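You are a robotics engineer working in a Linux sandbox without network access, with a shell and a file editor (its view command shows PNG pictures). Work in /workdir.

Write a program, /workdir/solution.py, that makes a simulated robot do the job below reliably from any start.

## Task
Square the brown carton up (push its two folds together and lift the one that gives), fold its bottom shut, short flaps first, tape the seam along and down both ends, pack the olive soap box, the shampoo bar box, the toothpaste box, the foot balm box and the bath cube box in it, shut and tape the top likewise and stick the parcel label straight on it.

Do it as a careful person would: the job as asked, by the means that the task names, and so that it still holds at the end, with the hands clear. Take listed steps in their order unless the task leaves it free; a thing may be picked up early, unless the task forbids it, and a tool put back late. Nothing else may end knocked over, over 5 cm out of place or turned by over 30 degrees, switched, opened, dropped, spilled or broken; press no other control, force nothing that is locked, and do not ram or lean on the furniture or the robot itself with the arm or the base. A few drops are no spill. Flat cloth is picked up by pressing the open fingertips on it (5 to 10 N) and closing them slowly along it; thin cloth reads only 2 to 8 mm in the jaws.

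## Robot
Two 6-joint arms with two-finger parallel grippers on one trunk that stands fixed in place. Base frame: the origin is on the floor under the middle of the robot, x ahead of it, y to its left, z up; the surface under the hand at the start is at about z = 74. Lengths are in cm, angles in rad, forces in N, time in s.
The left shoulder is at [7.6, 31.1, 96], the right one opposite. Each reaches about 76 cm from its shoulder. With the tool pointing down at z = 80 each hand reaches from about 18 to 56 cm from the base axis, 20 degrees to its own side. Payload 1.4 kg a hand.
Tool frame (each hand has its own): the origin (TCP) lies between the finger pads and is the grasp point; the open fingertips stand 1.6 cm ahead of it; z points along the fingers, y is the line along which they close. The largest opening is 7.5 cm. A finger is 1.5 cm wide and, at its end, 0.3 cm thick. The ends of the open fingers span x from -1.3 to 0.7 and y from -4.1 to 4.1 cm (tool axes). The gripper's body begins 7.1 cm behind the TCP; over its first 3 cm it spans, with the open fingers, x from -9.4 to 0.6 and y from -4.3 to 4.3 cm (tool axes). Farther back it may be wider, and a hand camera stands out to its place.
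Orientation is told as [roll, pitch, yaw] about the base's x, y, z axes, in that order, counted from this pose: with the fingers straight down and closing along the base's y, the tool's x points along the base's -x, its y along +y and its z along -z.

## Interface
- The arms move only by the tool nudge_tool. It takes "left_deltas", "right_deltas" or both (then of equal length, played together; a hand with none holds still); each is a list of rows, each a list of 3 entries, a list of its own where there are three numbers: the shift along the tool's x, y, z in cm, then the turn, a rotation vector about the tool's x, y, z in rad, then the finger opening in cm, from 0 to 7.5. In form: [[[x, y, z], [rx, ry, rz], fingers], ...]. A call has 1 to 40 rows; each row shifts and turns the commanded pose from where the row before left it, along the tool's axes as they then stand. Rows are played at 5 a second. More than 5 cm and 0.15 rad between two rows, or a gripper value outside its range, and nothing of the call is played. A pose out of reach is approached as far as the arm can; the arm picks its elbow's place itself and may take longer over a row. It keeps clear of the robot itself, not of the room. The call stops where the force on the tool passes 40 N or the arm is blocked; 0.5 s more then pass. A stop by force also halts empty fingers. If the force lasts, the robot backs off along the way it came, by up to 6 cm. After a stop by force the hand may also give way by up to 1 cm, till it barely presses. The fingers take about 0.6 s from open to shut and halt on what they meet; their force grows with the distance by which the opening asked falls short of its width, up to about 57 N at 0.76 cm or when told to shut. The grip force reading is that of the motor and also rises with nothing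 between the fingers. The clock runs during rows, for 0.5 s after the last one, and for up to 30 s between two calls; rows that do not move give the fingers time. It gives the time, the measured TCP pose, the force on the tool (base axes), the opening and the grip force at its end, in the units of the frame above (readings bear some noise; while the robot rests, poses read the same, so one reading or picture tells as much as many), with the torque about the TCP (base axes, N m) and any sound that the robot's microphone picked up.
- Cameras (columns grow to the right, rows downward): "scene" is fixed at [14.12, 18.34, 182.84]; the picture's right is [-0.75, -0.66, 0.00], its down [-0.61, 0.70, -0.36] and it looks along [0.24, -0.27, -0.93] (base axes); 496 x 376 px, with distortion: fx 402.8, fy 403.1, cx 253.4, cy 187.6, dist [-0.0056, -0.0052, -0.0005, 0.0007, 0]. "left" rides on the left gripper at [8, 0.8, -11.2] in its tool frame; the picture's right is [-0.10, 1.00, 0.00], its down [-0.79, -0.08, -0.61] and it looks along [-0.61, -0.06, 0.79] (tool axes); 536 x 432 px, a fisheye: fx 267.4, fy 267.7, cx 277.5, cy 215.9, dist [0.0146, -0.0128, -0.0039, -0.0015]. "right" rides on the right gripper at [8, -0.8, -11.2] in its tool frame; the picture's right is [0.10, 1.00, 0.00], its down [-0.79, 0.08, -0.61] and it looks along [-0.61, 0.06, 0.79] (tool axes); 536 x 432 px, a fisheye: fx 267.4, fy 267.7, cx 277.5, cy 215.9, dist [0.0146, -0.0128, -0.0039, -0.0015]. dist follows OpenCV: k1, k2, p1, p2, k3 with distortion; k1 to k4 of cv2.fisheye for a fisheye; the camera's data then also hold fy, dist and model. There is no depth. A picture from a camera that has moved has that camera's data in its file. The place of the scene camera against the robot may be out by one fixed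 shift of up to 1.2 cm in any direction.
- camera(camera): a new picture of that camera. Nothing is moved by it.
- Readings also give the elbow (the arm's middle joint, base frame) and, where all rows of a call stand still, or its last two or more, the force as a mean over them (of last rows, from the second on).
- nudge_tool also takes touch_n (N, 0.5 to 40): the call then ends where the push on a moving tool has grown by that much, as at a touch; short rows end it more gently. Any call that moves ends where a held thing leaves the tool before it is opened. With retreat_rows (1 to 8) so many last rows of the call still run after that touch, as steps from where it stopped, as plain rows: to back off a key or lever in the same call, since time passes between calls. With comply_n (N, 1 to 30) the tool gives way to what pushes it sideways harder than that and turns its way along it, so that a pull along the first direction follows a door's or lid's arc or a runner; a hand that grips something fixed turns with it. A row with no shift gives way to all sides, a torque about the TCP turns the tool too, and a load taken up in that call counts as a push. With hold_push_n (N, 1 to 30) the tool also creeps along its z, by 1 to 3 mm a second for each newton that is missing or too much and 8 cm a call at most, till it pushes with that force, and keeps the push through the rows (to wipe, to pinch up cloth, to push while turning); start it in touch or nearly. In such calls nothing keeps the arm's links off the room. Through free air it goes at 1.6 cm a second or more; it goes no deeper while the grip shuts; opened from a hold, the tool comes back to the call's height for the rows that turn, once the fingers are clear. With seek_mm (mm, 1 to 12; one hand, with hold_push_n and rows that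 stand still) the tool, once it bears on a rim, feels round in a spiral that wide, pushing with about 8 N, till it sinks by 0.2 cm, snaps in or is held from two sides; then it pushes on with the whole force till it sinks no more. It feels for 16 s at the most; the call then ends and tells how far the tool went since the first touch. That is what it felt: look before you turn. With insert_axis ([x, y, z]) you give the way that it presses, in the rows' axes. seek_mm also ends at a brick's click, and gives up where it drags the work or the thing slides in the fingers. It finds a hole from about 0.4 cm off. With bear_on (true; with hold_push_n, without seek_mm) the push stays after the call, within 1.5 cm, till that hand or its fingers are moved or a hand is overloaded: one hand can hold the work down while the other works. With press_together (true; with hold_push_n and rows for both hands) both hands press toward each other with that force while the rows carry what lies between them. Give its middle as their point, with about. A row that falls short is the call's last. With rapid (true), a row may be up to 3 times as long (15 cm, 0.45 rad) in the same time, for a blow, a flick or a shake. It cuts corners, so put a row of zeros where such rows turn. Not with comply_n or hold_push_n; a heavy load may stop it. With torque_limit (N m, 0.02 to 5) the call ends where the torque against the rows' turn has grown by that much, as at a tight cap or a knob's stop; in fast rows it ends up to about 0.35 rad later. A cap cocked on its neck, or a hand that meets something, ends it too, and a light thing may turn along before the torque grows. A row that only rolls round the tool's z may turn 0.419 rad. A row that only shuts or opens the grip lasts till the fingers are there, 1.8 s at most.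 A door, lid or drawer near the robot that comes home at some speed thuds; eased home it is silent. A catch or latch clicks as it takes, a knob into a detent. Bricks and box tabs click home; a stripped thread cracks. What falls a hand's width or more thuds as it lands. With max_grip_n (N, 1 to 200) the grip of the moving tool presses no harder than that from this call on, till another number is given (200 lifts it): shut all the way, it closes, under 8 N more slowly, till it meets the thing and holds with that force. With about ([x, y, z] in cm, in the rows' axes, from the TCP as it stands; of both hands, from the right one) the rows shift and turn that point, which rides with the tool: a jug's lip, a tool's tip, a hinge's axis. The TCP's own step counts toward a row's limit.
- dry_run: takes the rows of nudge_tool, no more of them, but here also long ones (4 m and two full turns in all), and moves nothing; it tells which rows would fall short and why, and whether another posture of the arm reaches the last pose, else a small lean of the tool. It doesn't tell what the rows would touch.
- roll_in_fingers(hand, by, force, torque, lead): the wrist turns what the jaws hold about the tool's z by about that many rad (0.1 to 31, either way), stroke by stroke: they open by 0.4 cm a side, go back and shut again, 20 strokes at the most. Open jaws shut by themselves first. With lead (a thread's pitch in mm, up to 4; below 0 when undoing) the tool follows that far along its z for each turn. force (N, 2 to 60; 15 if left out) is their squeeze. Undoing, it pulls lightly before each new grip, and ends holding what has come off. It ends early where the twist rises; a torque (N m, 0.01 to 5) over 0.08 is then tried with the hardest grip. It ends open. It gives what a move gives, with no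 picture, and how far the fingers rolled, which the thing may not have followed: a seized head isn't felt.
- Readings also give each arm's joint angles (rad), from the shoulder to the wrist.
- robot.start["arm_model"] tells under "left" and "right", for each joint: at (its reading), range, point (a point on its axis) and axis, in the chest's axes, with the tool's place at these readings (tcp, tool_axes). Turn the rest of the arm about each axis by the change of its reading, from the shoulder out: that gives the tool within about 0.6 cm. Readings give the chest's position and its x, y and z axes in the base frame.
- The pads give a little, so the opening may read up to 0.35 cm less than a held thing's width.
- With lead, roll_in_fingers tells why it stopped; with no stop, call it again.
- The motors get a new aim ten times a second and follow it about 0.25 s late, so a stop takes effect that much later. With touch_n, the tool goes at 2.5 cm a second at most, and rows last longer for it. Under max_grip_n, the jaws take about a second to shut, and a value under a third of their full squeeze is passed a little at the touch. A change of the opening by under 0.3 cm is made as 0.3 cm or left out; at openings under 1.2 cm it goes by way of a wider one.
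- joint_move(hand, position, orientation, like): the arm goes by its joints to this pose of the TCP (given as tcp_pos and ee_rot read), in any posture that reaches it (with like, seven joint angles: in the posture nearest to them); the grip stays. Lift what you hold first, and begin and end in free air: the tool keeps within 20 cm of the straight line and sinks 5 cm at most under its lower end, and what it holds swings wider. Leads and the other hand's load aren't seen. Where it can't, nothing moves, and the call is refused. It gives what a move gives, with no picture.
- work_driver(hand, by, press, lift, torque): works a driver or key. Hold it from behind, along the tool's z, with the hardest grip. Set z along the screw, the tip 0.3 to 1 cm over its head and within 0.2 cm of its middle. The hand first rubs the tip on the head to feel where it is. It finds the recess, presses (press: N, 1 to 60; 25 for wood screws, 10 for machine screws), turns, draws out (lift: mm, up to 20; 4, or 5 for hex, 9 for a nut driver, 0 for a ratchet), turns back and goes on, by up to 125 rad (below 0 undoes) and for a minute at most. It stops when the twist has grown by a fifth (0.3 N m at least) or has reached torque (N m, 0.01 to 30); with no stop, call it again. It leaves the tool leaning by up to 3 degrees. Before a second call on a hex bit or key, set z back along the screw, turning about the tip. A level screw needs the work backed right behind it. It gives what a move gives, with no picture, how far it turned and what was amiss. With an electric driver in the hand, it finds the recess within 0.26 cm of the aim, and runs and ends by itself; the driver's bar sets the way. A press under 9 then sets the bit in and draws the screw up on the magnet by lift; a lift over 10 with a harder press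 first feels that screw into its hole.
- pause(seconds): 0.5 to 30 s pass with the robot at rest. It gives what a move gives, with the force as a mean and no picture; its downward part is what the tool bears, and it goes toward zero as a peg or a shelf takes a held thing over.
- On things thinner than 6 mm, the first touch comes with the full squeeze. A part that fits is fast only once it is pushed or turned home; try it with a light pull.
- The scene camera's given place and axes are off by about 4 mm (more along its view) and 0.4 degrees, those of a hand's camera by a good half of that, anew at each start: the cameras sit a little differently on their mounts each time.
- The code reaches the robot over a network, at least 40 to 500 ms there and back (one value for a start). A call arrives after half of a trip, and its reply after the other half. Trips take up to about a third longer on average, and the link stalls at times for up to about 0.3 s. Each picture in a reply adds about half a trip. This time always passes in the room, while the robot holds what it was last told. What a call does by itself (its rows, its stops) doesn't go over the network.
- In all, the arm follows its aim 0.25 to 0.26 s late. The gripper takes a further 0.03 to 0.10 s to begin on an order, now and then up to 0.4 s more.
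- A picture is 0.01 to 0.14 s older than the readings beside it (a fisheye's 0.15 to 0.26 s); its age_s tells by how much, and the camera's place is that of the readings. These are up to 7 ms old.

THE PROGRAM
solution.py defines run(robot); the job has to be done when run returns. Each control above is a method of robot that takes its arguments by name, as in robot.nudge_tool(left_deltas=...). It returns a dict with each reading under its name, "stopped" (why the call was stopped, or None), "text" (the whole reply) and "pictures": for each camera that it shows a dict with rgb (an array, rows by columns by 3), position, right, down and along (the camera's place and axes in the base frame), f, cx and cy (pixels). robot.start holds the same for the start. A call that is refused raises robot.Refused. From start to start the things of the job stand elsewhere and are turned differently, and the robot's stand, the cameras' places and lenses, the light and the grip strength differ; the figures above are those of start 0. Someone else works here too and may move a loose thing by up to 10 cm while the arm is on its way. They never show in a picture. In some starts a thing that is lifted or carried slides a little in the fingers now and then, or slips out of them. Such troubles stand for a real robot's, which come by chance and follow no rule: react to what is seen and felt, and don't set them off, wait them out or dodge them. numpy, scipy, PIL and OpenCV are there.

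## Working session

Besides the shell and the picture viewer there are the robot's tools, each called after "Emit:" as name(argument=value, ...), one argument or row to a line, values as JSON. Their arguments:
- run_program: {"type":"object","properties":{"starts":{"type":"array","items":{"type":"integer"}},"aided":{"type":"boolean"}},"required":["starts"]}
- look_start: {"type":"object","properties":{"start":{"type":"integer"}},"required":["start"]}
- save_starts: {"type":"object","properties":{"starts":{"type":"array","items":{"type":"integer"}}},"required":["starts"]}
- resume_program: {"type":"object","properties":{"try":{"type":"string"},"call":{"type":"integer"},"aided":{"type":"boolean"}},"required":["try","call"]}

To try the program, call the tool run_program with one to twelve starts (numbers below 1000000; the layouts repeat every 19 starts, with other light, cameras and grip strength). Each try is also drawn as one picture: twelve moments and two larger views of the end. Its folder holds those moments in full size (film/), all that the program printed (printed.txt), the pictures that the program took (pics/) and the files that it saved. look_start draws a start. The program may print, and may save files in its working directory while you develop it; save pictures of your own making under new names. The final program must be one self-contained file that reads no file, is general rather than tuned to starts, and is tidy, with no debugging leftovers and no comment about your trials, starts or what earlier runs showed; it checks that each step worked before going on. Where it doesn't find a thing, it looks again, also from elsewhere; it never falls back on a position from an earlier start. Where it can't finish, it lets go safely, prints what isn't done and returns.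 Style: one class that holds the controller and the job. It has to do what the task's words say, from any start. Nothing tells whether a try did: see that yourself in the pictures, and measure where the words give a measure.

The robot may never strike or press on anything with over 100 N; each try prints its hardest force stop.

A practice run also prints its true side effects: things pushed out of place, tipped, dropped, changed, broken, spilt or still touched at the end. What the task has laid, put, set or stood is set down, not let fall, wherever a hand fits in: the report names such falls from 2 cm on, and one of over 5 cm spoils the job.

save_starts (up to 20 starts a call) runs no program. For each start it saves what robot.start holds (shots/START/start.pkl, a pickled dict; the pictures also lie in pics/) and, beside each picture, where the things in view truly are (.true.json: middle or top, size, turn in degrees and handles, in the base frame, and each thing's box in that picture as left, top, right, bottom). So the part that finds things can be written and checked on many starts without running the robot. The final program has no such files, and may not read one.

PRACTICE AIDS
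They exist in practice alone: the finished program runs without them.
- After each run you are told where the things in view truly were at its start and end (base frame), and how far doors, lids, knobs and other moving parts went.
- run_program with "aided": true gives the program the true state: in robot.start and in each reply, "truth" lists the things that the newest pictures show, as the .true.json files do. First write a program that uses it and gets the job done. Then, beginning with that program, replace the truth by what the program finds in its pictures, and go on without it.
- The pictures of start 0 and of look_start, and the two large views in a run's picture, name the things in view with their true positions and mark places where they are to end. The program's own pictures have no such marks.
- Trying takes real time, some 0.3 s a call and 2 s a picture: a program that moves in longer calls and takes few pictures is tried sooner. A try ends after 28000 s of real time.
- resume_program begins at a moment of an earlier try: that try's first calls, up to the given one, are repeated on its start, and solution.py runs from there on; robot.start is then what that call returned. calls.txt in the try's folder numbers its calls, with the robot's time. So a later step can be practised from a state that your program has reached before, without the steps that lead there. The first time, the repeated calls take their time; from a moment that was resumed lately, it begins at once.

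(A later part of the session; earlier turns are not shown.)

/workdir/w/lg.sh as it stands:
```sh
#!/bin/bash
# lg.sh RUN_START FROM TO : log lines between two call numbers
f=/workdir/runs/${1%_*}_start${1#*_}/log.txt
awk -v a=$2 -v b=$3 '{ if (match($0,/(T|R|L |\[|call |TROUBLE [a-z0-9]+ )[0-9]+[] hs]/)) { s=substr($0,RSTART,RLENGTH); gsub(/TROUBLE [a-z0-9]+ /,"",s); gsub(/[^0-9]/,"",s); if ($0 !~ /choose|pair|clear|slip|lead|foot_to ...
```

```bash
cd /workdir; w/lg.sh 075_190 135 270
```

```text
   SEE[138] (40.3 -7.5 87.1) yaw -31 sh 89 fl (94 -4 96 2) agree 0.98/0.98 sup 0.92 | err (0.0 0.2) yaw 0.3 sh 0.0 true flaps (94 -4 96 2) | exp (0.2 0.5) -0 1
   pair fold the long flaps -1.37 {'left': (0, (340, 60, 45)), 'right': (0, (100, 70, 0))} ['(0.25 2.10)', '(0.36 2.11)']
      slip ['(0.92)', '(0.04)']
      lead ['(10.3)', '(6.6)']
  T140 pushed wall=89 bbf=8 fbf=9 lbf=98 rbf=97 ([35.9, -14.6, 87.1], -31.0, 90) 
       l: e=(-0.2 0.1 -0.4) f=(-2.3 -4.4 -0.8) g=0.0 r: e=(-0.3 -0.2 -0.6) f=(3.3 5.7 -1.5) g=0.0 
  T141 pushed wall=89 bbf=23 btf=1 fbf=30 lbf=98 rbf=97 ([35.9, -14.6, 87.1], -31.0, 90) 
       l: e=(0.2 0.3 -0.7) f=(-3.6 -7.8 -3.3) g=0.0 r: e=(-0.3 -0.3 -0.8) f=(4.7 7.9 -4.0) g=0.0 
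  T142 pushed wall=89 bbf=61 btf=1 fbf=65 lbf=98 rbf=97 ([35.9, -14.6, 87.1], -31.0, 90) 
       l: e=(0.5 0.3 -0.9) f=(-3.0 -3.2 -5.9) g=0.0 r: e=(-0.4 -0.5 -1.0) f=(2.0 3.4 -5.7) g=0.0 
  T143 pushed wall=89 bbf=91 fbf=91 lbf=98 rbf=97 ([35.8, -14.7, 87.1], -31.0, 90) 
       l: e=(1.2 1.2 -0.7) f=(-1.5 -1.9 -15.2) g=0.0 r: e=(-0.7 -1.0 -0.4) f=(0.5 1.5 -16.8) g=0.0 
   SEE[147] (40.3 -7.2 87.1) yaw -31 sh 89 fl (91 52 85 55) agree 0.98/0.98 sup 0.80 | err (0.0 0.4) yaw -0.1 sh 0.0 true flaps (91 52 85 55) | exp (-0.0 -0.3) 0 0
== fold1 call 147 t=364
   find[150h] gun 0.69/0.92/249 (49 -52 25) err (0.1 0.2 0.1)
   find[152h] gun 0.00/0.79/307 (49 -52 25) err (0.1 -0.1 0.1)
  T155 gun wall=89  ([35.9, -14.5, 87.1], -31.0, 90) 
       r: e=(0.0 -0.0 -0.3) f=(-1.0 -0.2 0.5) g=2.18 
   choose hold the flaps down [(-0.0, 'left', (30,))]
  T159 hold wall=88 bbf=90 btf=1 fbf=90 lbf=98 rbf=97 ([35.8, -14.3, 87.1], -30.0, 90) 
       l: e=(-0.8 0.4 -0.1) f=(1.5 -1.0 -17.6) g=5.71 
  R160 (-8.0 4.0 -5.0) -> (-8.3 0.0 3.9) f (0.0 -0.3 0.3) [35.8, -14.3, 87.1] -30.0 
       TRUE roller (-8.4 -0.8 3.6) 86 -172.0
  R163 (-8.0 1.2 -5.0 0.0 3.0 -5.5) -> (-8.2 -5.4 1.1) f (0.0 -0.3 -2.5) [35.8, -14.3, 87.1] -30.0 
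  R164 (-16.5 -5.9 -5.0) -> (-16.7 -0.0 -5.7) f (0.1 0.3 -0.4) [35.8, -14.3, 87.1] -30.0 
  R165 (-13.0 -5.9 -5.0 4.5) -> (-12.8 0.1 -5.9) f (4.2 -0.7 0.1) [35.8, -14.3, 87.1] -30.0 
       TRUE roller (-13.5 -0.8 -6.1) 86 -174.0
  R168 (-12.8 -2.2 -5.0 7.0 -1.0) -> (-12.3 0.0 -2.1) f (6.5 -0.7 0.9) [35.8, -14.3, 87.2] -30.0  heard: rip
  R169 (-12.8 -0.9 -5.0 6.5 -1.0) -> (-12.4 0.0 -0.4) f (6.2 0.2 -0.3) [35.8, -14.3, 87.2] -30.0 
  R170 (-12.8 -0.9 -5.0 0.8) -> (-13.0 0.0 -0.6) f (0.9 -0.1 -0.9) [35.8, -14.3, 87.1] -30.0 
  R171 (-10.8 1.8 -5.0 0.0 -0.5) -> (-11.1 0.1 1.9) f (-0.0 -0.3 0.4) [35.8, -14.3, 87.1] -30.0 
  R172 (-11.1 1.1 -5.0 0.5 9.0) -> (-11.1 0.0 1.1) f (0.4 -0.3 -8.9) [35.8, -14.3, 87.1] -30.0  heard: rip
  R173 (-3.3 1.1 -5.0 1.5 12.0) -> (-3.3 -0.0 1.0) f (1.4 -0.3 -11.6) [35.8, -14.3, 87.1] -30.0  heard: rip
       TRUE roller (-3.6 -0.7 1.1) 86 -174.0
  T178 steady wall=88 bbf=91 fbf=90 lbf=98 rbf=97 ([35.7, -14.5, 87.1], -30.0, 90) 
       l: e=(-0.2 0.6 -0.5) f=(0.5 -2.4 -15.8) g=0.0 
  R179 (7.8 1.1 42.0 1.0 9.0) -> (8.3 0.3 0.9) f (0.8 -0.5 -8.3) [35.7, -14.5, 87.1] -30.0  heard: rip, rip, rip
       TRUE roller (8.1 -0.2 1.3) 87 -35.0
  R182 (9.3 1.1 50.0 1.0 7.5) -> (9.9 0.3 0.9) f (0.2 0.2 -7.5) [35.7, -14.5, 87.1] -30.0  heard: rip
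  R183 (10.9 0.9 50.0 1.0 7.0) -> (11.2 0.3 0.9) f (1.0 -0.6 -6.9) [35.7, -14.5, 87.1] -30.0 
  R184 (11.7 0.9 50.0 1.0 7.0) -> (14.1 -0.5 -2.7) f (-0.2 0.1 -2.0) [35.7, -14.5, 87.1] -30.0 
  R185 (14.1 -1.7 50.0) -> (14.1 0.1 -1.9) f (0.3 -0.8 0.4) [35.7, -14.5, 87.1] -30.0 
  R186 (12.6 -1.7 50.0 -3.0 0.8) -> (12.4 -0.1 -1.9) f (-2.4 -0.6 -0.3) [35.8, -14.6, 87.1] -30.0  heard: rip
  R187 (12.4 -6.7 50.0 -5.0 1.0) -> (11.7 -0.5 -6.6) f (-5.0 0.6 -1.4) [36.7, -15.0, 87.1] -28.0  heard: rip
       TRUE roller (12.0 -0.7 -6.3) 86 -35.0
  R190 (13.9 -6.1 40.0) -> (13.9 0.0 -6.3) f (0.5 -0.9 0.5) [36.7, -15.0, 87.1] -28.0 
  R191 (15.4 -5.2 30.0) -> (15.3 0.1 -5.3) f (0.5 -1.0 0.7) [36.7, -15.0, 87.1] -28.0 
  R192 (17.4 -4.6 30.0) -> (17.5 0.2 -4.6) f (0.1 -1.0 0.4) [36.7, -15.0, 87.1] -28.0 
  R193 (19.4 -4.0 30.0) -> (19.4 0.2 -3.9) f (0.1 -0.7 0.3) [36.7, -15.0, 87.1] -28.0 
  R194 (21.4 -3.4 30.0) -> (21.5 0.3 -3.2) f (-0.1 -0.6 0.0) [36.7, -15.0, 87.1] -28.0  heard: snap
   laid[202] gun (49 -52 25) err (0.4 0.1 0.1)
   SEE[204] (40.7 -7.5 87.1) yaw -28 sh 88 fl (91 75 94 106) agree 0.98/0.98 sup 0.89 | err (0.0 0.4) yaw 0.1 sh 0.0 true flaps (91 75 94 106) | exp (-0.5 0.3) -3 0
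!! TROUBLE tape1 204 the tape does not hold the flaps | None | tape_shut < stages
   find[207h] gun 0.69/0.92/239 (49 -52 25) err (0.1 0.2 -0.1)
   SEE[208] (40.5 -7.3 87.1) yaw -28 sh 86 fl (90 75 93 106) agree 0.98/0.98 sup 1.00 | err (-0.3 0.6) yaw -0.1 sh -2.7 true flaps (97 90 98 90) | exp (0.2 -0.2) 0 3
   find[212h] gun 0.69/0.93/240 (49 -52 25) err (-0.0 0.4 -0.2)
   find[214h] gun 0.00/0.80/247 (49 -53 24) err (0.1 -0.1 -0.6)
  T217 gun wall=88 ftf=1 ([36.7, -15.0, 87.1], -28.0, 90) 
       r: e=(-0.3 0.2 -0.2) f=(0.4 0.1 -0.2) g=2.18 
   choose hold the flaps down [(-0.0, 'left', (30,))]
  T221 hold wall=88 bbf=90 fbf=90 lbf=98 rbf=97 ([36.7, -14.9, 87.1], -28.0, 90) 
       l: e=(-1.5 1.5 -0.1) f=(3.1 -1.8 -19.7) g=5.58 
  R222 (-8.0 4.0 -5.0) -> (-7.8 -0.1 4.1) f (-0.1 0.2 -0.5) [36.7, -14.8, 87.1] -28.0 
       TRUE roller (-7.8 -0.6 3.7) 86 -174.0
  R225 (-8.0 1.2 -5.0 0.0 3.0 -5.5) -> (-7.6 -5.4 1.4) f (-0.1 0.1 -3.6) [36.7, -14.8, 87.1] -28.0 
  R226 (-16.5 -5.6 -5.0) -> (-16.1 -0.1 -5.2) f (0.1 0.4 -0.8) [36.7, -14.8, 87.1] -28.0 
  R227 (-13.0 -5.6 -5.0 4.5) -> (-13.2 0.1 -5.5) f (4.7 -0.6 -0.3) [36.7, -14.8, 87.1] -28.0 
       TRUE roller (-14.0 -0.5 -6.1) 87 -167.0
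  R230 (-13.2 -1.9 -5.0 7.0 -1.0) -> (-12.8 -0.0 -1.3) f (7.0 0.5 -0.7) [36.7, -14.8, 87.2] -28.0  heard: rip
  R231 (-13.2 -1.2 -5.0 6.5 -1.0) -> (-12.9 0.1 -0.8) f (6.6 -0.3 -0.0) [36.7, -14.8, 87.2] -28.0 
  R232 (-13.2 -0.6 -5.0 0.8) -> (-13.5 0.1 -0.2) f (1.2 0.1 -1.0) [36.7, -14.8, 87.1] -28.0 
  R233 (-11.2 2.1 -5.0 0.0 -0.5) -> (-10.8 0.3 2.2) f (-0.1 -1.5 0.5) [36.7, -14.8, 87.1] -28.0 
  R234 (-10.8 1.4 -5.0 0.5 9.0) -> (-10.7 0.2 1.4) f (0.5 -1.1 -9.0) [36.7, -14.8, 87.1] -28.0  heard: rip
  R235 (-3.7 1.4 -5.0 1.5 12.0) -> (-2.7 -0.2 1.3) f (1.2 -0.2 -11.9) [36.7, -14.8, 87.1] -28.0  heard: rip
       TRUE roller (-2.8 -0.5 1.2) 86 -177.0
  T240 steady wall=88 bbf=90 fbf=90 lbf=98 rbf=97 ([36.7, -14.9, 87.1], -28.0, 90) 
       l: e=(0.0 0.6 -0.4) f=(0.3 -1.8 -16.1) g=0.0 
  R241 (7.4 1.4 42.0 1.0 9.0) -> (8.8 0.1 1.1) f (-2.8 3.6 -12.2) [36.7, -14.9, 87.1] -28.0  heard: rip, rip, rip
       TRUE roller (8.6 -0.1 1.3) 86 -32.0
  R244 (8.9 1.4 50.0 1.0 7.5) -> (10.1 0.2 1.1) f (-2.9 3.5 -9.7) [36.7, -14.9, 87.1] -28.0  heard: rip
  R245 (10.5 1.1 50.0 1.0 7.0) -> (13.3 -0.4 -2.0) f (-2.8 2.7 -5.6) [36.7, -14.9, 87.1] -28.0 
  R246 (13.3 -1.5 50.0) -> (13.9 0.2 -1.4) f (-2.9 2.9 -1.9) [36.7, -14.9, 87.1] -28.0 
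  R247 (11.8 -1.5 50.0 -3.0 0.8) -> (12.2 -0.1 -1.1) f (-7.2 4.6 -4.5) [36.8, -15.0, 87.1] -27.0  heard: rip
  R248 (12.2 -6.5 50.0 -5.0 1.0) -> (12.2 -0.3 -6.2) f (-8.3 3.9 -4.0) [36.8, -15.0, 87.1] -27.0  heard: rip
       TRUE roller (12.2 -0.2 -6.1) 86 -32.0
  R251 (13.7 -5.9 40.0) -> (14.2 0.3 -5.7) f (-1.9 2.1 -2.8) [36.8, -15.0, 87.1] -27.0 
  R252 (15.2 -5.0 30.0) -> (15.8 0.5 -4.7) f (-0.8 0.9 -1.7) [36.8, -15.0, 87.1] -27.0 
  R253 (17.2 -4.4 30.0) -> (17.9 0.4 -3.8) f (-1.9 2.7 -3.6) [36.8, -15.0, 87.1] -27.0 
  R254 (19.2 -3.8 30.0) -> (19.8 0.4 -3.3) f (-1.5 2.1 -2.8) [36.8, -15.0, 87.1] -27.0 
  R255 (21.2 -3.2 30.0) -> (21.7 0.4 -2.8) f (-0.9 1.1 -1.9) [36.8, -15.0, 87.1] -27.0  heard: snap
   laid[263] gun (49 -53 24) err (0.4 -0.4 -0.6)
   SEE[265] (41.0 -7.4 87.1) yaw -28 sh 88 fl (90 88 93 68) agree 0.98/0.98 sup 0.90 | err (0.2 0.3) yaw -0.8 sh 0.0 true flaps (90 88 93 68) | exp (-0.5 0.2) -0 -3
!! TROUBLE tape1 265 the tape does not hold the flaps | None | tape_shut < stages
   find[268h] gun 0.70/0.93/247 (49 -52 24) err (0.1 0.2 -0.6)
   SEE[269] (41.1 -7.5 87.1) yaw -28 sh 90 fl (90 90 93 65) agree 0.98/0.98 sup 1.00 | err (0.4 0.2) yaw -1.0 sh 1.9 true flaps (97 90 98 90) | exp (-0.2 0.1) 0 -2
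```

```bash
cd /workdir; cat w/see.py; ls runs/075_start191/pics | tr '\n' ' '; w/lg.sh 075_190 380 420; grep "find\[\(39\|40\|41\)" runs/075_start190/log.txt
```

```text
"""see.py cols scale run:call[:x0,y0,x1,y1] ... (run may be left out after the first)"""
from vis import *
ims=[]; run=None
for a in sys.argv[3:]:
    p=a.split(':')
    if '_' in p[0]: run=p.pop(0).replace('_','_start')
    im=cv2.imread(pic_of(run,int(p[0])))
    if len(p)>1: c=[int(v) for v in p[1].split(',')]; im=im[c[1]:c[3],c[0]:c[2]]
    sc=float(sys.argv[2]); im=cv2.resize(im,None,fx=sc,fy=sc,interpolation=cv2.INTER_CUBIC if sc>1 else cv2.INTER_AREA)
    cv2.putText(im,run[-3:]+':'+p[0],(3,14),0,0.5,(0,255,255),1); ims.append(im)
sheet(ims,int(sys.argv[1]))
000_left.json 000_left.png 000_right.json 000_right.png 000_scene.json 000_scene.png 002_scene.json 002_scene.png 005_left.json 005_left.png 007_left.json 007_left.png 010_left.json 010_left.png 012_left.json 012_left.png 015_left.json 015_left.png 017_left.json 017_left.png 020_left.json 020_left.png 024_right.json 024_right.png 026_right.json 026_right.png 029_right.json 029_right.png 031_right.json 031_right.png 034_right.json 034_right.png 036_right.json 036_right.png 039_right.json 039_right.png 041_scene.json 041_scene.png 044_left.json 044_left.png 056_left.json 056_left.png 067_left.json 067_left.png 078_left.json 078_left.png 089_scene.json 089_scene.png 091_scene.json 091_scene.png 097_scene.json 097_scene.png 099_scene.json 099_scene.png 105_scene.json 105_scene.png 106_scene.json 106_scene.png 122_scene.json 122_scene.png 135_scene.json 135_scene.png 147_scene.json 147_scene.png 154_scene.json 154_scene.png 163_scene.json 163_scene.png 173_scene.json 173_scene.png 174_scene.json 174_scene.png 176_right.json 176_right.png 186_left.json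 186_left.png 187_scene.json 187_scene.png 191_left.json 191_left.png 192_scene.json 192_scene.png 199_left.json 199_left.png 200_scene.json 200_scene.png 205_left.json 205_left.png 206_scene.json 206_scene.png 213_left.json 213_left.png 214_scene.json 214_scene.png 230_scene.json 230_scene.png 231_scene.json 231_scene.png 233_left.json 233_left.png 245_scene.json 245_scene.png 257_scene.json 257_scene.png 259_left.json 259_left.png 267_left.json 267_left.png 269_left.json 269_left.png 278_left.json 278_left.png 280_left.json 280_left.png 289_left.json 289_left.png 291_left.json 291_left.png 299_left.json 299_left.png 301_left.json 301_left.png 310_left.json 310_left.png 319_scene.json 319_scene.png 325_scene.json 325_scene.png 333_scene.json 333_scene.png 351_scene.json 351_scene.png 352_scene.json 352_scene.png 354_right.json 354_right.png 363_left.json 363_left.png 364_scene.json 364_scene.png 368_left.json 368_left.png 369_scene.json 369_scene.png 376_left.json 376_left.png 377_scene.json 377_scene.png 382_left.json 382_left.png 383_scene.json 383_scene.png 390_left.json 390_left.png 391_scene.json 391_scene.png 406_scene.json 406_scene.png 407_scene.json 407_scene.png 409_left.json 409_left.png 411_scene.json 411_scene.png 412_scene.json 412_scene.png 414_right.json 414_right.png 417_right.json 417_right.png 419_right.json 419_right.png 421_scene.json 421_scene.png 423_right.json 423_right.png 426_scene.json 426_scene.png 430_scene.json 430_scene.png 432_scene.json 432_scene.png 434_left.json 434_left.png   T382 packed wall=88 btf=-1 ftf=1 ltf=-3 rbf=90 rtf=-1 ([45.7, 6.3, 79.2], -40.0, 90) 
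        olive so (-1.0 3.7 3.5) yaw -7 tilt 26 [74.4, 80.7]
        shampoo  (-8.1 4.9 2.3) yaw -2 tilt 0 [74.7, 77.8]
        foot bal (-6.9 -3.1 2.6) yaw -87 tilt 0 [74.7, 78.4]
   choose pack the bath cube box [(-1.49, 'left', ((0, -20, -2.6, 0), 0, 0))]
      clear ['0.6 s1 (9 0 -12)', '0.7 s1 (9 0 -12)', '0.8 s1 (9 0 -12)', '1.0 l1 (-1 -4 -6)', '1.8 l1 (-1 -4 -4)', '5.0 l1 (0 -3 1)'] tcp (-3.3 -2.4 3.8)
   find[384h] bath cu 0.00/0.95/98 (46 30 128) err (-0.6 0.3 -0.4)
  T386 picked bath cube box wall=88 fbf=90 ftf=1 lbf=94 ltf=-3 rbf=90 rtf=-1 ([45.7, 6.3, 79.2], -40.0, 90) 
       l: e=(-0.5 -0.0 -0.3) f=(-0.6 0.4 1.4) g=4.55 
  T389 set bath cube box wall=88 btf=-1 fbf=90 ftf=1 lbf=94 rbf=90 rtf=-1 ([45.7, 6.3, 79.2], -40.0, 90) 
       l: e=(-0.4 -0.2 2.8) f=(2.2 -4.1 -10.4) g=4.53 
  T392 packed wall=88 bbf=90 btf=-1 ftf=1 ltf=-3 rtf=-1 ([45.7, 6.3, 79.2], -40.0, 90) 
        olive so (-0.9 4.3 2.1) yaw 2 tilt 3 [74.4, 77.8]
        shampoo  (-8.2 4.8 2.2) yaw -1 tilt 0 [74.7, 77.7]
        foot bal (-7.0 -3.0 2.5) yaw -87 tilt 0 [74.7, 78.3]
        bath cub (-0.5 -3.1 3.9) yaw 2 tilt 30 [74.4, 81.4]
   choose pack the toothpaste box [(-1.32, 'left', ((2, -30, 0, 0), 8, 0))]
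      clear ['0.9 s1 (9 0 -12)', '0.9 l0 (-1 4 -6)', '0.9 l0 (-1 4 -6)', '1.9 l0 (-1 4 -4)', '3.3 l0 (0 3 -1)', '5.8 l0 (0 3 1)'] tcp (-3.7 3.0 4.3)
   find[394h] toothpa 0.00/0.23/89 (59 43 11) err (0.6 3.8 -0.1)
   find[394h] toothpa 0.53/0.42/90 (57 40 11) err (-1.5 0.6 0.1)
!! TROUBLE pack 394 the toothpaste box is not where it was | None | confirm < pick < pack < pack_boxes
   find[400h] gun 0.72/0.94/235 (49 -52 24) err (0.1 0.2 0.1)
   SEE[401] (40.3 -0.4 79.3) yaw -40 sh 90 fl (-2 -5 -3 7) agree 0.95/0.95 sup 0.96 | err (-0.1 -0.5) yaw 0.4 sh 0.1 true flaps (-1 -5 -3 -1) | exp (-0.6 0.1) -1 -0
   choose pack the toothpaste box [(-1.33, 'left', ((2, -30, -2.6, 0), -4, 0))]
      clear ['1.1 l0 (-1 4 -6)', '1.3 l0 (-1 4 -6)', '1.5 l0 (-1 4 -6)', '2.4 s1 (9 0 -12)', '3.9 l0 (-0 3 -2)', '6.2 s0 (-1 -3 1)'] tcp (-6.0 2.9 4.1)
   find[403h] toothpa 0.00/0.23/91 (59 43 11) err (0.7 3.7 -0.4)
   find[403h] toothpa 0.61/0.55/77 (57 40 11) err (-1.3 0.5 -0.4)
!! TROUBLE pack 403 the toothpaste box is not where it was | None | confirm < pick < pack < pack_boxes
   find[411h] gun 0.73/0.93/236 (49 -52 24) err (0.1 0.2 0.2)
   SEE[412] (40.3 -0.5 79.3) yaw -40 sh 90 fl (-2 -5 -3 7) agree 0.95/0.95 sup 0.94 | err (-0.2 -0.5) yaw 0.4 sh 0.2 true flaps (-1 -5 -3 -1) | exp (0.0 0.1) 0 -0
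   choose pack the toothpaste box [(-1.32, 'left', ((2, -30, -2.6, 0), -4, 0))]
      clear ['1.2 l0 (-1 4 -6)', '1.3 l0 (-1 4 -6)', '1.6 l0 (-1 4 -6)', '2.4 s1 (9 0 -12)', '4.0 l0 (-0 3 -2)', '6.2 s0 (-1 -3 1)'] tcp (-6.0 2.9 4.1)
   find[414h] toothpa 0.00/0.24/87 (59 43 11) err (0.6 3.7 -0.4)
   find[414h] toothpa 0.59/0.53/76 (57 40 11) err (-1.3 0.5 -0.2)
!! TROUBLE pack 414 the toothpaste box is not where it was | None | confirm < pick < pack < pack_boxes
   find[394h] toothpa 0.00/0.23/89 (59 43 11) err (0.6 3.8 -0.1)
   find[394h] toothpa 0.53/0.42/90 (57 40 11) err (-1.5 0.6 0.1)
   find[400h] gun 0.72/0.94/235 (49 -52 24) err (0.1 0.2 0.1)
   find[400s] toothpa 0.61/0.81/28 (59 44 3) err (0.9 4.9 -7.7)
   find[403h] toothpa 0.00/0.23/91 (59 43 11) err (0.7 3.7 -0.4)
   find[403h] toothpa 0.61/0.55/77 (57 40 11) err (-1.3 0.5 -0.4)
   find[411h] gun 0.73/0.93/236 (49 -52 24) err (0.1 0.2 0.2)
   find[411s] toothpa 0.61/0.81/28 (59 44 3) err (0.9 4.9 -7.6)
   find[414h] toothpa 0.00/0.24/87 (59 43 11) err (0.6 3.7 -0.4)
   find[414h] toothpa 0.59/0.53/76 (57 40 11) err (-1.3 0.5 -0.2)
```

```bash
cd /workdir/w; python3 see.py 3 0.8 075_191:200:150,40,400,240 202 369:150,40,400,240 371 394:150,40,400,240 396 075_190:394 400 392; w=1; ./lg.sh 075_190 340 382 | grep -v "clear\|choose"
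```

```text
   SEE[341] (35.8 -18.0 82.3) yaw -31 sh 90 fl (3 0 -0 -2) agree 0.97/0.97 sup 0.89 | err (0.0 0.0) yaw -0.3 sh 0.1 true flaps (3 0 -0 -2) | exp (-2.6 -4.9) 4 -0
  T346 gripped wall=88 bbf=90 btf=-6 ftf=1 lbf=96  ('in', [33.2, -21.7, 82.4], -31.0)
       l: e=(-0.4 0.2 -0.3) f=(-0.0 0.1 -1.4) g=0.29 
  T347 turned wall=88 bbf=90 btf=-2 ftf=1 lbf=95 rbf=95  
       l: e=(-0.6 0.1 -0.3) f=(1.2 0.4 0.3) g=0.29 
  T348 down wall=88 bbf=90 btf=-1 ftf=1 lbf=95 rbf=95  
       l: e=(-0.7 0.0 0.5) f=(1.8 -1.2 -2.8) g=0.29 
   SEE[352] (39.7 -0.3 79.3) yaw -40 sh 90 fl (1 0 -2 2) agree 0.97/0.97 sup 0.98 | err (0.3 -0.0) yaw 0.7 sh 0.1 true flaps (1 0 -2 2) | exp (0.3 0.3) -1 -0
== turn call 352 t=755
   find[354h] shampoo 0.00/0.96/88 (37 40 108) err (-0.7 0.2 -0.7)
  T356 picked shampoo bar box wall=88 fbf=90 ftf=1 lbf=94 ([44.8, 5.9, 79.2], -41.0, 90) 
       l: e=(-0.7 -0.0 -0.4) f=(-1.1 -0.2 1.3) g=5.54 
  T359 set shampoo bar box wall=88 btf=-1 fbf=90 ftf=1 lbf=94 rbf=91 rtf=-1 ([46.7, 4.3, 79.2], -40.0, 90) 
       l: e=(-0.3 -0.3 0.7) f=(3.3 -0.6 -3.5) g=5.46 
  T362 packed wall=88 btf=-1 fbf=90 ftf=1 rbf=91 rtf=-1 ([46.7, 4.3, 79.2], -40.0, 90) 
        shampoo  (-9.4 3.7 2.4) yaw -2 tilt 1 [74.8, 77.9]
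   find[364h] foot ba 0.00/0.71/90 (46 46 -162) err (-0.8 0.5 -1.0)
  T366 picked foot balm box wall=88 fbf=90 ftf=1 lbf=94 ([46.7, 4.3, 79.2], -40.0, 90) 
       l: e=(-0.4 0.0 -0.3) f=(-0.5 -0.2 0.3) g=5.12 
  T369 set foot balm box wall=88 btf=-1 fbf=90 ftf=1 lbf=94 rbf=91 rtf=-1 ([46.7, 4.3, 79.2], -40.0, 90) 
       l: e=(-0.3 0.0 0.1) f=(0.7 -0.9 -1.4) g=5.12 
  T372 packed wall=88 bbf=90 btf=-1 fbf=90 ftf=1 rbf=91 rtf=-1 ([46.7, 4.3, 79.2], -40.0, 90) 
        shampoo  (-9.4 3.7 2.3) yaw -2 tilt 1 [74.8, 77.9]
        foot bal (-8.8 -3.4 2.6) yaw -90 tilt 1 [74.8, 78.5]
   find[374h] olive s 0.00/0.96/100 (33 26 24) err (-0.4 0.3 -0.0)
  T376 picked olive soap box wall=88 btf=-1 fbf=90 ftf=1 lbf=94 rbf=91 ([46.7, 4.3, 79.2], -40.0, 90) 
       l: e=(-0.4 -0.0 -0.3) f=(-0.5 0.1 2.5) g=5.4 
  T379 set olive soap box wall=88 btf=-1 fbf=90 ftf=1 lbf=94 rbf=90 rtf=-1 ([45.7, 6.3, 79.2], -40.0, 90) 
       l: e=(-0.3 -0.2 1.4) f=(2.9 -0.5 -5.6) g=5.39 
  T382 packed wall=88 btf=-1 ftf=1 ltf=-3 rbf=90 rtf=-1 ([45.7, 6.3, 79.2], -40.0, 90) 
        olive so (-1.0 3.7 3.5) yaw -7 tilt 26 [74.4, 80.7]
        shampoo  (-8.1 4.9 2.3) yaw -2 tilt 0 [74.7, 77.8]
        foot bal (-6.9 -3.1 2.6) yaw -87 tilt 0 [74.7, 78.4]
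```

View /workdir/w/m.png

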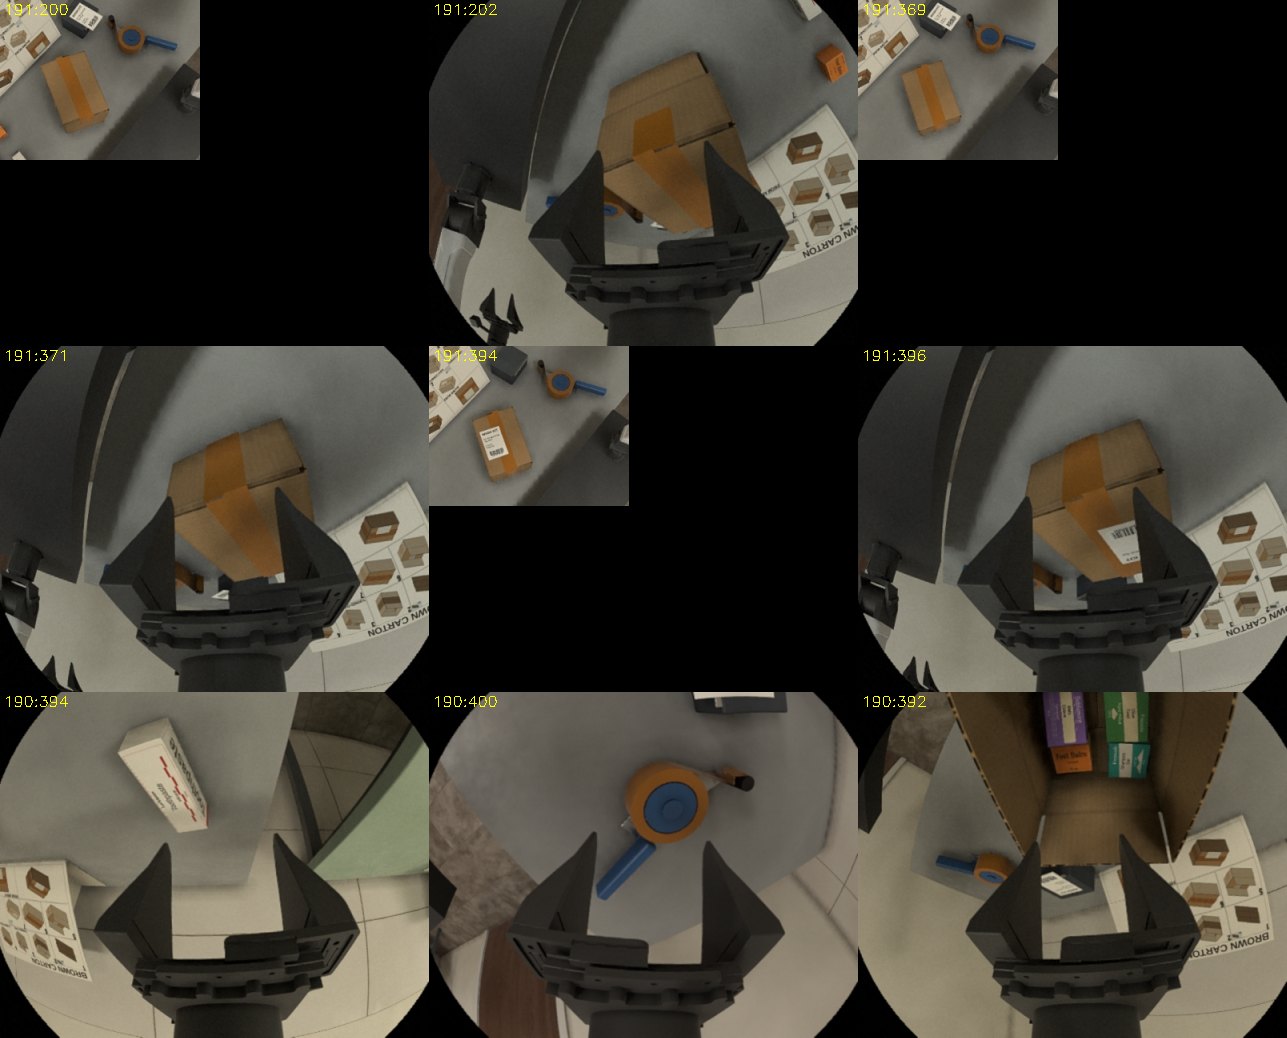

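```bash
cd /workdir/w; ./lg.sh 075_199 85 128 | grep -v "^ *R[0-9]"; echo; ./lg.sh 075_207 108 147
```

```text
  T87 gripped wall=41 bbf=-6 ([47.4, -4.5, 79.1], -102.0, 23) 
       l: e=(-0.1 -0.1 -0.2) f=(-1.6 1.6 0.8) g=0.29 
  T88 turned wall=55 bbf=-2 ([33.1, -2.2, 89.9], -79.0, 94) 
       l: e=(0.0 0.2 -0.4) f=(-0.2 -0.5 0.9) g=0.29 
  T89 down wall=55 bbf=-2 ([33.5, -2.4, 87.4], -79.0, 90) 
       l: e=(0.1 -0.0 0.3) f=(0.5 -0.1 -0.8) g=0.29 
   SEE[93] (40.0 -5.4 87.1) yaw -79 sh 54 fl (-1 -1 2 -1) agree 0.98/0.98 sup 0.95 | err (-0.9 0.4) yaw 0.9 sh 0.0 true flaps (-1 -1 2 -1) | exp (1.0 1.4) 1 -13
   pair take the carton by its flaps -0.89 {'left': (1, -20, 0, 0), 'right': (-1, 30, 0, 0)} ['(0.24 4.88)', '(0.37 5.86)']
  T96 gripped wall=54 bbf=-1 ltf=-1 ([33.6, -2.1, 87.1], -80.0, 90) 
       l: e=(-0.0 -0.0 -0.2) f=(0.0 0.2 0.7) g=0.24 r: e=(-0.0 0.1 -0.0) f=(0.1 -0.1 0.1) g=0.26 
  T97 led wall=133 bbf=-1 lbf=1 ltf=-1 rbf=2 ([34.5, -7.6, 87.3], -105.0, 91) 
       l: e=(-0.7 0.2 -0.1) f=(0.6 -0.4 0.1) g=0.24 r: e=(0.2 -0.2 -0.1) f=(-0.7 0.6 0.9) g=0.26 
  T99 led wall=90 bbf=-1 ltf=-1 ([33.9, -3.9, 87.2], -91.0, 90) 
       l: e=(-0.1 -0.0 -0.2) f=(-0.2 0.1 0.9) g=0.24 r: e=(-0.1 -0.0 -0.0) f=(-0.0 -0.3 -0.0) g=0.26 
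   SEE[103] (40.9 -4.1 87.1) yaw -91 sh 92 fl (3 -1 -1 1) agree 0.97/0.97 sup 0.95 | err (-1.0 -0.3) yaw 0.3 sh 0.0 true flaps (3 -1 -1 1) | exp (0.1 0.1) 1 -2
== open call 103 t=285
   pair fold the short flaps -0.22 {'left': (180, 40, 0), 'right': (180, 40, 0)} ['(0.52 1.97)', '(0.20 1.97)']
  T105 pushed wall=90 lbf=162 ltf=-1 rbf=162 ([34.0, -4.0, 87.1], -91.0, 90) 
       l: e=(-0.6 1.1 -0.4) f=(0.2 2.6 -1.7) g=0.0 r: e=(-0.3 -1.0 -0.3) f=(0.1 -2.7 -1.3) g=0.0 
   SEE[109] (41.1 -4.2 87.1) yaw -91 sh 91 fl (97 -1 100 -1) agree 0.96/0.96 sup 0.95 | err (-1.0 -0.2) yaw 0.5 sh 0.0 true flaps (97 -1 100 -1) | exp (-0.2 0.1) -0 1
   pair take the carton by its flaps -2.48 {'left': (1, -50, 0, 7), 'right': (1, 0, 5, 0)} ['(0.16 5.53)', '(0.04 4.42)']
  T112 gripped wall=90 fbf=-5 lbf=98 rbf=98 ([33.7, -4.0, 87.1], -91.0, 89) 
       l: e=(-0.2 -0.0 -0.1) f=(-0.0 0.1 0.2) g=0.26 r: e=(-0.1 -0.1 0.0) f=(-0.3 -0.1 0.1) g=0.26 
  T113 led wall=88 fbf=-5 lbf=98 rbf=98 ([36.5, -13.7, 87.2], -32.0, 90) 
       l: e=(0.0 -0.2 0.2) f=(0.4 0.0 -0.3) g=0.26 r: e=(-0.0 0.1 -0.3) f=(-0.7 -0.0 1.5) g=0.24 
   SEE[117] (40.1 -6.9 87.1) yaw -32 sh 88 fl (98 1 99 -1) agree 0.97/0.97 sup 0.94 | err (-1.0 0.0) yaw 0.3 sh 0.0 true flaps (98 1 99 -1) | exp (0.4 -0.1) 1 2
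   pair fold the long flaps -1.43 {'left': (0, (340, 50, 60)), 'right': (0, (80, 70, 0))} ['(0.30 2.07)', '(0.35 2.11)']
      slip ['(1.01)', '(0.02)']
      lead ['(9.5)', '(7.0)']
  T119 pushed wall=88 bbf=8 fbf=9 lbf=98 rbf=98 ([36.3, -14.1, 87.1], -32.0, 90) 
       l: e=(-0.3 -0.0 -0.3) f=(-1.8 -4.5 -0.5) g=0.0 r: e=(-0.3 -0.0 -0.3) f=(3.8 5.5 -1.1) g=0.0 
  T120 pushed wall=88 bbf=15 fbf=30 lbf=98 rbf=98 ([36.2, -14.3, 87.1], -32.0, 90) 
       l: e=(0.7 0.6 -1.4) f=(-4.3 -8.1 -2.5) g=0.0 r: e=(-0.3 -0.2 -0.7) f=(4.8 7.5 -3.9) g=0.0 
  T121 pushed wall=88 bbf=1 btf=-1 fbf=81 lbf=98 rbf=98 ([34.3, -16.2, 87.1], -37.0, 90) 
       l: e=(0.5 1.5 -4.7) f=(-3.9 -4.6 -0.4) g=0.0 r: e=(-1.1 -1.0 -2.0) f=(2.5 4.7 -4.8) g=0.0 
  T122 pushed wall=88 bbf=1 btf=2 fbf=90 lbf=98 ltf=-1 rbf=98 ([34.1, -16.4, 87.1], -35.0, 90) 
       l: e=(-2.2 5.2 -8.0) f=(-2.4 -2.4 -3.3) g=0.0 r: e=(-1.2 -1.4 -0.4) f=(1.4 3.5 -18.9) g=0.0 
   SEE[126] (41.9 -3.9 87.1) yaw -33 sh 95 fl (67 48 74 62) agree 0.94/0.94 sup 0.71 | err (5.0 7.4) yaw 2.1 sh 0.0 true flaps (67 48 74 62) | exp (-1.8 -3.0) 1 -7
== fold1 call 126 t=376

  T108 gripped wall=39 bbf=-6 ([48.7, -4.5, 79.1], -100.0, 23) 
       l: e=(-0.0 -0.2 -0.3) f=(-3.3 3.2 1.8) g=0.3 
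  T109 turned wall=53 bbf=-2 ([31.8, -1.0, 88.6], -78.0, 94) 
       l: e=(-0.1 0.1 -0.3) f=(-0.6 -0.1 0.8) g=0.3 
  T110 down wall=53  ([32.3, -1.3, 87.3], -78.0, 91) 
       l: e=(0.0 0.0 1.3) f=(1.0 -1.8 -3.1) g=0.3 
   SEE[114] (40.3 -4.7 87.1) yaw -78 sh 52 fl (0 -1 -2 0) agree 0.95/0.95 sup 0.82 | err (0.9 0.1) yaw 0.3 sh 0.0 true flaps (0 -1 -2 0) | exp (0.7 0.7) -0 -10
   pair take the carton by its flaps -1.04 {'left': (1, -30, 0, 0), 'right': (-1, 30, 0, 0)} ['(0.24 5.54)', '(0.33 5.79)']
  T117 gripped wall=52 ltf=-1 ([32.1, -1.3, 87.1], -78.0, 90) 
       l: e=(-0.1 -0.0 -0.1) f=(-0.2 0.1 0.4) g=0.25 r: e=(0.1 -0.1 0.0) f=(0.1 0.0 0.1) g=0.25 
  T118 led wall=134 ltf=-1 rbf=1 ([33.1, -8.1, 87.1], -104.0, 90) 
       l: e=(-0.3 0.0 0.2) f=(0.1 -0.2 -0.9) g=0.25 r: e=(0.4 -0.0 0.0) f=(-0.6 0.4 0.5) g=0.25 
  T120 led wall=91 ltf=-1 ([32.2, -4.3, 87.2], -90.0, 90) 
       l: e=(0.2 -0.2 0.0) f=(-0.3 -0.0 0.3) g=0.25 r: e=(0.1 -0.1 0.0) f=(-0.2 -0.1 0.1) g=0.25 
   SEE[124] (41.2 -4.2 87.1) yaw -91 sh 89 fl (-0 -2 -2 1) agree 0.94/0.94 sup 0.83 | err (0.8 0.2) yaw -0.5 sh 0.0 true flaps (-0 -2 -2 1) | exp (-0.2 0.2) 1 1
== open call 124 t=292
   pair fold the short flaps -0.15 {'left': (180, 40, 0), 'right': (180, 40, 0)} ['(0.34 1.97)', '(0.22 1.97)']
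  T126 pushed wall=91 lbf=161 ltf=-1 rbf=160 ([32.3, -4.1, 87.1], -90.0, 90) 
       l: e=(-0.4 1.0 -0.2) f=(-0.0 2.9 -2.2) g=0.0 r: e=(-0.4 -1.0 -0.2) f=(0.0 -2.8 -1.8) g=0.0 
   SEE[130] (41.2 -4.1 87.1) yaw -90 sh 90 fl (90 -2 101 0) agree 0.96/0.96 sup 0.76 | err (0.7 0.1) yaw -0.3 sh 0.0 true flaps (90 -2 101 0) | exp (-0.0 -0.1) -0 -0
   pair take the carton by its flaps -2.67 {'left': (1, -50, 0, 7), 'right': (1, 0, 5, 0)} ['(0.13 5.56)', '(0.03 4.39)']
  T133 gripped wall=90 fbf=-3 ftf=1 lbf=98 rbf=98 ([33.0, -4.2, 87.2], -90.0, 89) 
       l: e=(0.2 -0.1 0.0) f=(-0.9 0.5 0.4) g=0.25 r: e=(-0.1 -0.1 0.1) f=(0.4 -0.1 -0.6) g=0.25 
  T134 led wall=89 fbf=-3 lbf=98 rbf=98 ([35.8, -13.9, 87.2], -31.0, 89) 
       l: e=(0.1 -0.1 -0.2) f=(-1.1 0.9 1.1) g=0.25 r: e=(-0.0 -0.0 0.1) f=(0.3 0.6 -0.8) g=0.25 
   SEE[138] (40.8 -7.1 87.1) yaw -31 sh 89 fl (90 -2 93 -3) agree 0.98/0.98 sup 0.85 | err (0.7 -0.2) yaw -0.4 sh 0.0 true flaps (90 -2 93 -3) | exp (-0.3 0.1) 0 1
   pair fold the long flaps -1.46 {'left': (0, (340, 50, 60)), 'right': (0, (80, 70, 0))} ['(0.28 2.07)', '(0.34 2.11)']
      slip ['(1.03)', '(0.03)']
      lead ['(11.7)', '(7.1)']
  T140 pushed wall=89 bbf=9 btf=1 fbf=10 lbf=98 rbf=98 ([35.8, -13.9, 87.1], -31.0, 90) 
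       l: e=(-0.4 -0.0 -0.4) f=(-1.8 -4.1 -0.6) g=0.0 r: e=(-0.1 -0.0 -0.1) f=(3.1 5.0 -1.4) g=0.0 
  T141 pushed wall=89 bbf=17 fbf=31 lbf=98 rbf=98 ([35.6, -14.1, 87.1], -31.0, 90) 
       l: e=(0.6 0.5 -1.0) f=(-4.4 -7.8 -2.8) g=0.0 r: e=(-0.3 -0.1 -0.6) f=(4.3 6.8 -3.5) g=0.0 
  T142 pushed wall=88 bbf=4 fbf=79 lbf=98 rbf=98 ([33.5, -17.8, 87.1], -30.0, 90) 
       l: e=(-1.0 0.7 -5.0) f=(-1.8 -1.4 0.7) g=0.0 r: e=(-0.8 -0.6 -1.8) f=(1.3 1.9 -3.4) g=0.0 
  T143 pushed wall=88 bbf=4 btf=-1 fbf=90 lbf=98 rbf=98 ([33.3, -18.6, 87.1], -28.0, 90) 
       l: e=(-4.4 5.0 -9.0) f=(-0.0 -0.4 -0.9) g=0.0 r: e=(-1.0 -1.4 -2.1) f=(-0.9 -0.3 -10.5) g=0.0 
   SEE[147] (37.8 -12.2 87.1) yaw -28 sh 87 fl (92 26 95 51) agree 0.87/0.87 sup 0.85 | err (0.6 0.0) yaw 0.5 sh 0.0 true flaps (92 26 95 51) | exp (2.9 5.1) -3 2
!! TROUBLE fold1 147 there is no way to take the carton by its flaps | None | choose_pair < lead_by_flaps < swing_round < bring_to
```

```bash
cd /workdir/w; grep "find\[\(21[0-9]\|22[0-9]\)[hs]\] foot" ../runs/075_start193/log.txt; ./lg.sh 075_193 195 275 | grep -v "clear\|choose\|picked\|^ *l:" | cut -c1-130 | tail -32; echo; ./lg.sh 075_200 50 110 | grep -v "^ *l:" | cut -c1-170
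```

```text
   find[211h] foot ba 0.00/0.38/54 (48 41 116) err (-1.6 1.1 4.9)
   find[211h] foot ba 0.67/0.61/52 (47 44 112) err (-2.8 3.9 1.5)
   find[215s] foot ba 0.70/0.94/21 (49 41 112) err (-0.7 0.9 0.9)
   find[218h] foot ba 0.00/0.35/61 (48 41 114) err (-1.6 1.1 2.6)
   find[218h] foot ba 0.65/0.64/60 (48 45 108) err (-2.3 4.3 -3.1)
   find[222s] foot ba 0.69/0.94/21 (49 41 112) err (-0.7 0.8 0.7)
   find[225h] foot ba 0.00/0.44/61 (49 42 119) err (-1.3 1.3 8.4)
   find[225h] foot ba 0.71/0.77/55 (48 44 107) err (-2.0 3.5 -3.7)
  T230 set foot balm box wall=89 bbf=91 btf=-1 fbf=91 lbf=96 rbf=95 rtf=-1 ([47.7, 3.3, 79.2], -38.0, 90) 
  T233 packed wall=89 bbf=91 btf=-1 ftf=1 ltf=-1 rbf=95 rtf=-1 ([47.4, 3.5, 79.2], -38.0, 90) 
        shampoo  (-11.8 3.9 2.5) yaw -85 tilt 5 [74.8, 78.2]
        foot bal (-12.6 -4.1 2.8) yaw -87 tilt 5 [74.8, 78.8]
   find[235h] olive s 0.00/0.96/101 (28 24 83) err (-0.7 0.2 1.0)
  T240 set olive soap box wall=89 bbf=91 fbf=91 ftf=1 lbf=94 rbf=94 rtf=-1 ([45.8, 5.2, 79.2], -37.0, 90) 
  T243 packed wall=89 btf=-1 ftf=1 ltf=-1 rbf=94 rtf=-1 ([45.8, 5.2, 79.2], -37.0, 90) 
        olive so (-0.9 4.0 2.8) yaw -1 tilt 0 [75.3, 78.3]
        shampoo  (-9.5 4.3 2.4) yaw -84 tilt 4 [74.8, 78.1]
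        foot bal (-10.5 -3.7 2.7) yaw -85 tilt 4 [74.8, 78.7]
   find[245h] bath cu 0.00/0.89/97 (50 28 176) err (-1.0 1.4 1.3)
  T250 set bath cube box wall=89 bbf=91 btf=-1 fbf=91 lbf=94 rbf=94 rtf=-1 ([45.8, 5.2, 79.2], -37.0, 90) 
  T253 packed wall=89 btf=-1 ftf=1 ltf=-1 rbf=94 rtf=-1 ([45.8, 5.2, 79.2], -37.0, 90) 
        olive so (-0.9 4.0 2.7) yaw -1 tilt 0 [75.2, 78.2]
        shampoo  (-9.5 4.3 2.4) yaw -84 tilt 3 [74.8, 78.1]
        foot bal (-10.5 -3.7 2.7) yaw -85 tilt 3 [74.8, 78.7]
        bath cub (-0.8 -2.8 2.8) yaw -2 tilt 0 [75.2, 78.4]
   find[255h] toothpa 0.00/0.69/89 (44 49 26) err (-2.2 1.7 1.3)
  T260 set toothpaste box wall=89 bbf=91 fbf=91 ftf=1 lbf=94 rbf=94 rtf=-1 ([45.8, 5.2, 79.2], -37.0, 90) 
  T263 packed wall=89 btf=-1 ftf=1 ltf=-1 rbf=93 rtf=-1 ([45.8, 5.2, 79.2], -37.0, 90) 
        olive so (-0.9 4.0 2.7) yaw -1 tilt 0 [75.1, 78.2]
        shampoo  (-9.5 4.3 2.4) yaw -84 tilt 3 [74.8, 78.0]
        toothpas (-4.0 3.8 5.7) yaw -1 tilt 0 [78.1, 81.2]
        foot bal (-10.5 -3.7 2.7) yaw -85 tilt 3 [74.8, 78.6]
        bath cub (-0.8 -2.8 2.8) yaw -2 tilt 0 [75.1, 78.4]
== pack call 263 t=630
   pair take the carton by its flaps -1.15 {'left': (1, -40, 0, 3.5), 'right': (1, 0, 5, 3.5)} ['(0.28 6.17)', '(0.31 6.04)']
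  T266 gripped wall=89 bbf=90 btf=-3 ltf=-1 rtf=-1 ([46.9, 5.5, 79.2], -41.0, 90) 
  T267 led wall=89 bbf=90 btf=-6 ltf=-1 rtf=-1 ([49.6, -5.1, 79.3], -89.0, 90) 
   SEE[271] (41.0 -5.0 79.3) yaw -89 sh 90 fl (-3 -2 0 1) agree 0.82/0.82 sup 0.79 | err (-0.4 0.3) yaw 0.2 sh 0.0 true flaps (-3 
   pair fold the short flaps -0.01 {'left': (180, 40, 0), 'right': (180, 40, 0)} ['(0.62 1.97)', '(0.45 2.07)']
  T273 pushed wall=89 btf=-1 lbf=90 ltf=160 rbf=90 rtf=112 ([49.6, -5.1, 79.2], -89.0, 90) 

   laid[50] shampoo (46 43 -162) err (-1.1 0.3 1.0)
   choose move the foot balm box [(-1.48, 'left', ((0, -50, 1.0, 15), ((52.0, 34.0, 75.5), 0), 180))]
   find[52h] foot ba 0.00/0.90/84 (71 13 152) err (-0.4 0.1 1.4)
  T54 picked foot balm box wall=2   ('in', [44.5, -12.0, 82.3], -90.0)
   laid[59] foot ba (52 34 -175) err (-0.5 0.2 5.0)
   choose reach the olive soap box [(-13.78, 'left', (90, 11, 180, 55, 0)), (-13.94, 'right', (90, 5, 180, 50, 0))]
   choose reach the olive soap box [(-13.78, 'left', (90, 11, 180, 55, 0)), (-13.94, 'right', (90, 5, 180, 50, 0))]
   choose reach the olive soap box [(-13.77, 'left', (90, 11, 180, 55, 0)), (-13.93, 'right', (90, 5, 180, 50, 0))]
   choose reach the olive soap box [(-13.78, 'left', (90, 11, 180, 55, 0)), (-13.94, 'right', (90, 5, 180, 50, 0))]
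!! TROUBLE room 76 the olive soap box cannot be fetched | None | fetch < clear_site < make_room < stages
   choose reach the olive soap box [(-13.78, 'left', (90, 11, 180, 55, 0)), (-13.93, 'right', (90, 5, 180, 50, 0))]
   choose reach the olive soap box [(-13.78, 'left', (90, 11, 180, 55, 0)), (-13.94, 'right', (90, 5, 180, 50, 0))]
   choose reach the olive soap box [(-13.78, 'left', (90, 11, 180, 55, 0)), (-13.94, 'right', (90, 5, 180, 50, 0))]
   choose move the olive soap box [(-3.20, 'right', ((2, -50, 2.49, -15), ((37.0, 10.0, 75.5), 30), 0))]
   find[91h] olive s 0.00/0.95/87 (67 -5 80) err (-0.4 0.5 -0.4)
   !! near right -1.6 olive soap box in fingers<pick<put_aside
  T93 picked olive soap box wall=2  ([49.0, -12.0, 74.2], -90.0, 0) 
       r: e=(-0.1 -0.3 -0.3) f=(-1.7 -1.1 0.6) g=5.88 
   laid[98] olive s (37 10 -3) err (-1.4 0.4 -0.8)
!! TROUBLE room 99 the olive soap box cannot be fetched | None | fetch < clear_site < make_room < stages
   choose move the olive soap box [(-1.18, 'left', ((2, -20, 0, 0), ((37.0, 37.0, 75.5), 0), 0))]
   find[102h] olive s 0.00/0.95/93 (38 10 -3) err (-0.4 -0.1 -0.8)
  T104 picked olive soap box wall=2  ([49.0, -12.0, 74.2], -90.0, 0) 
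   laid[109] olive s (37 37 13) err (-0.6 0.0 -1.3)
```

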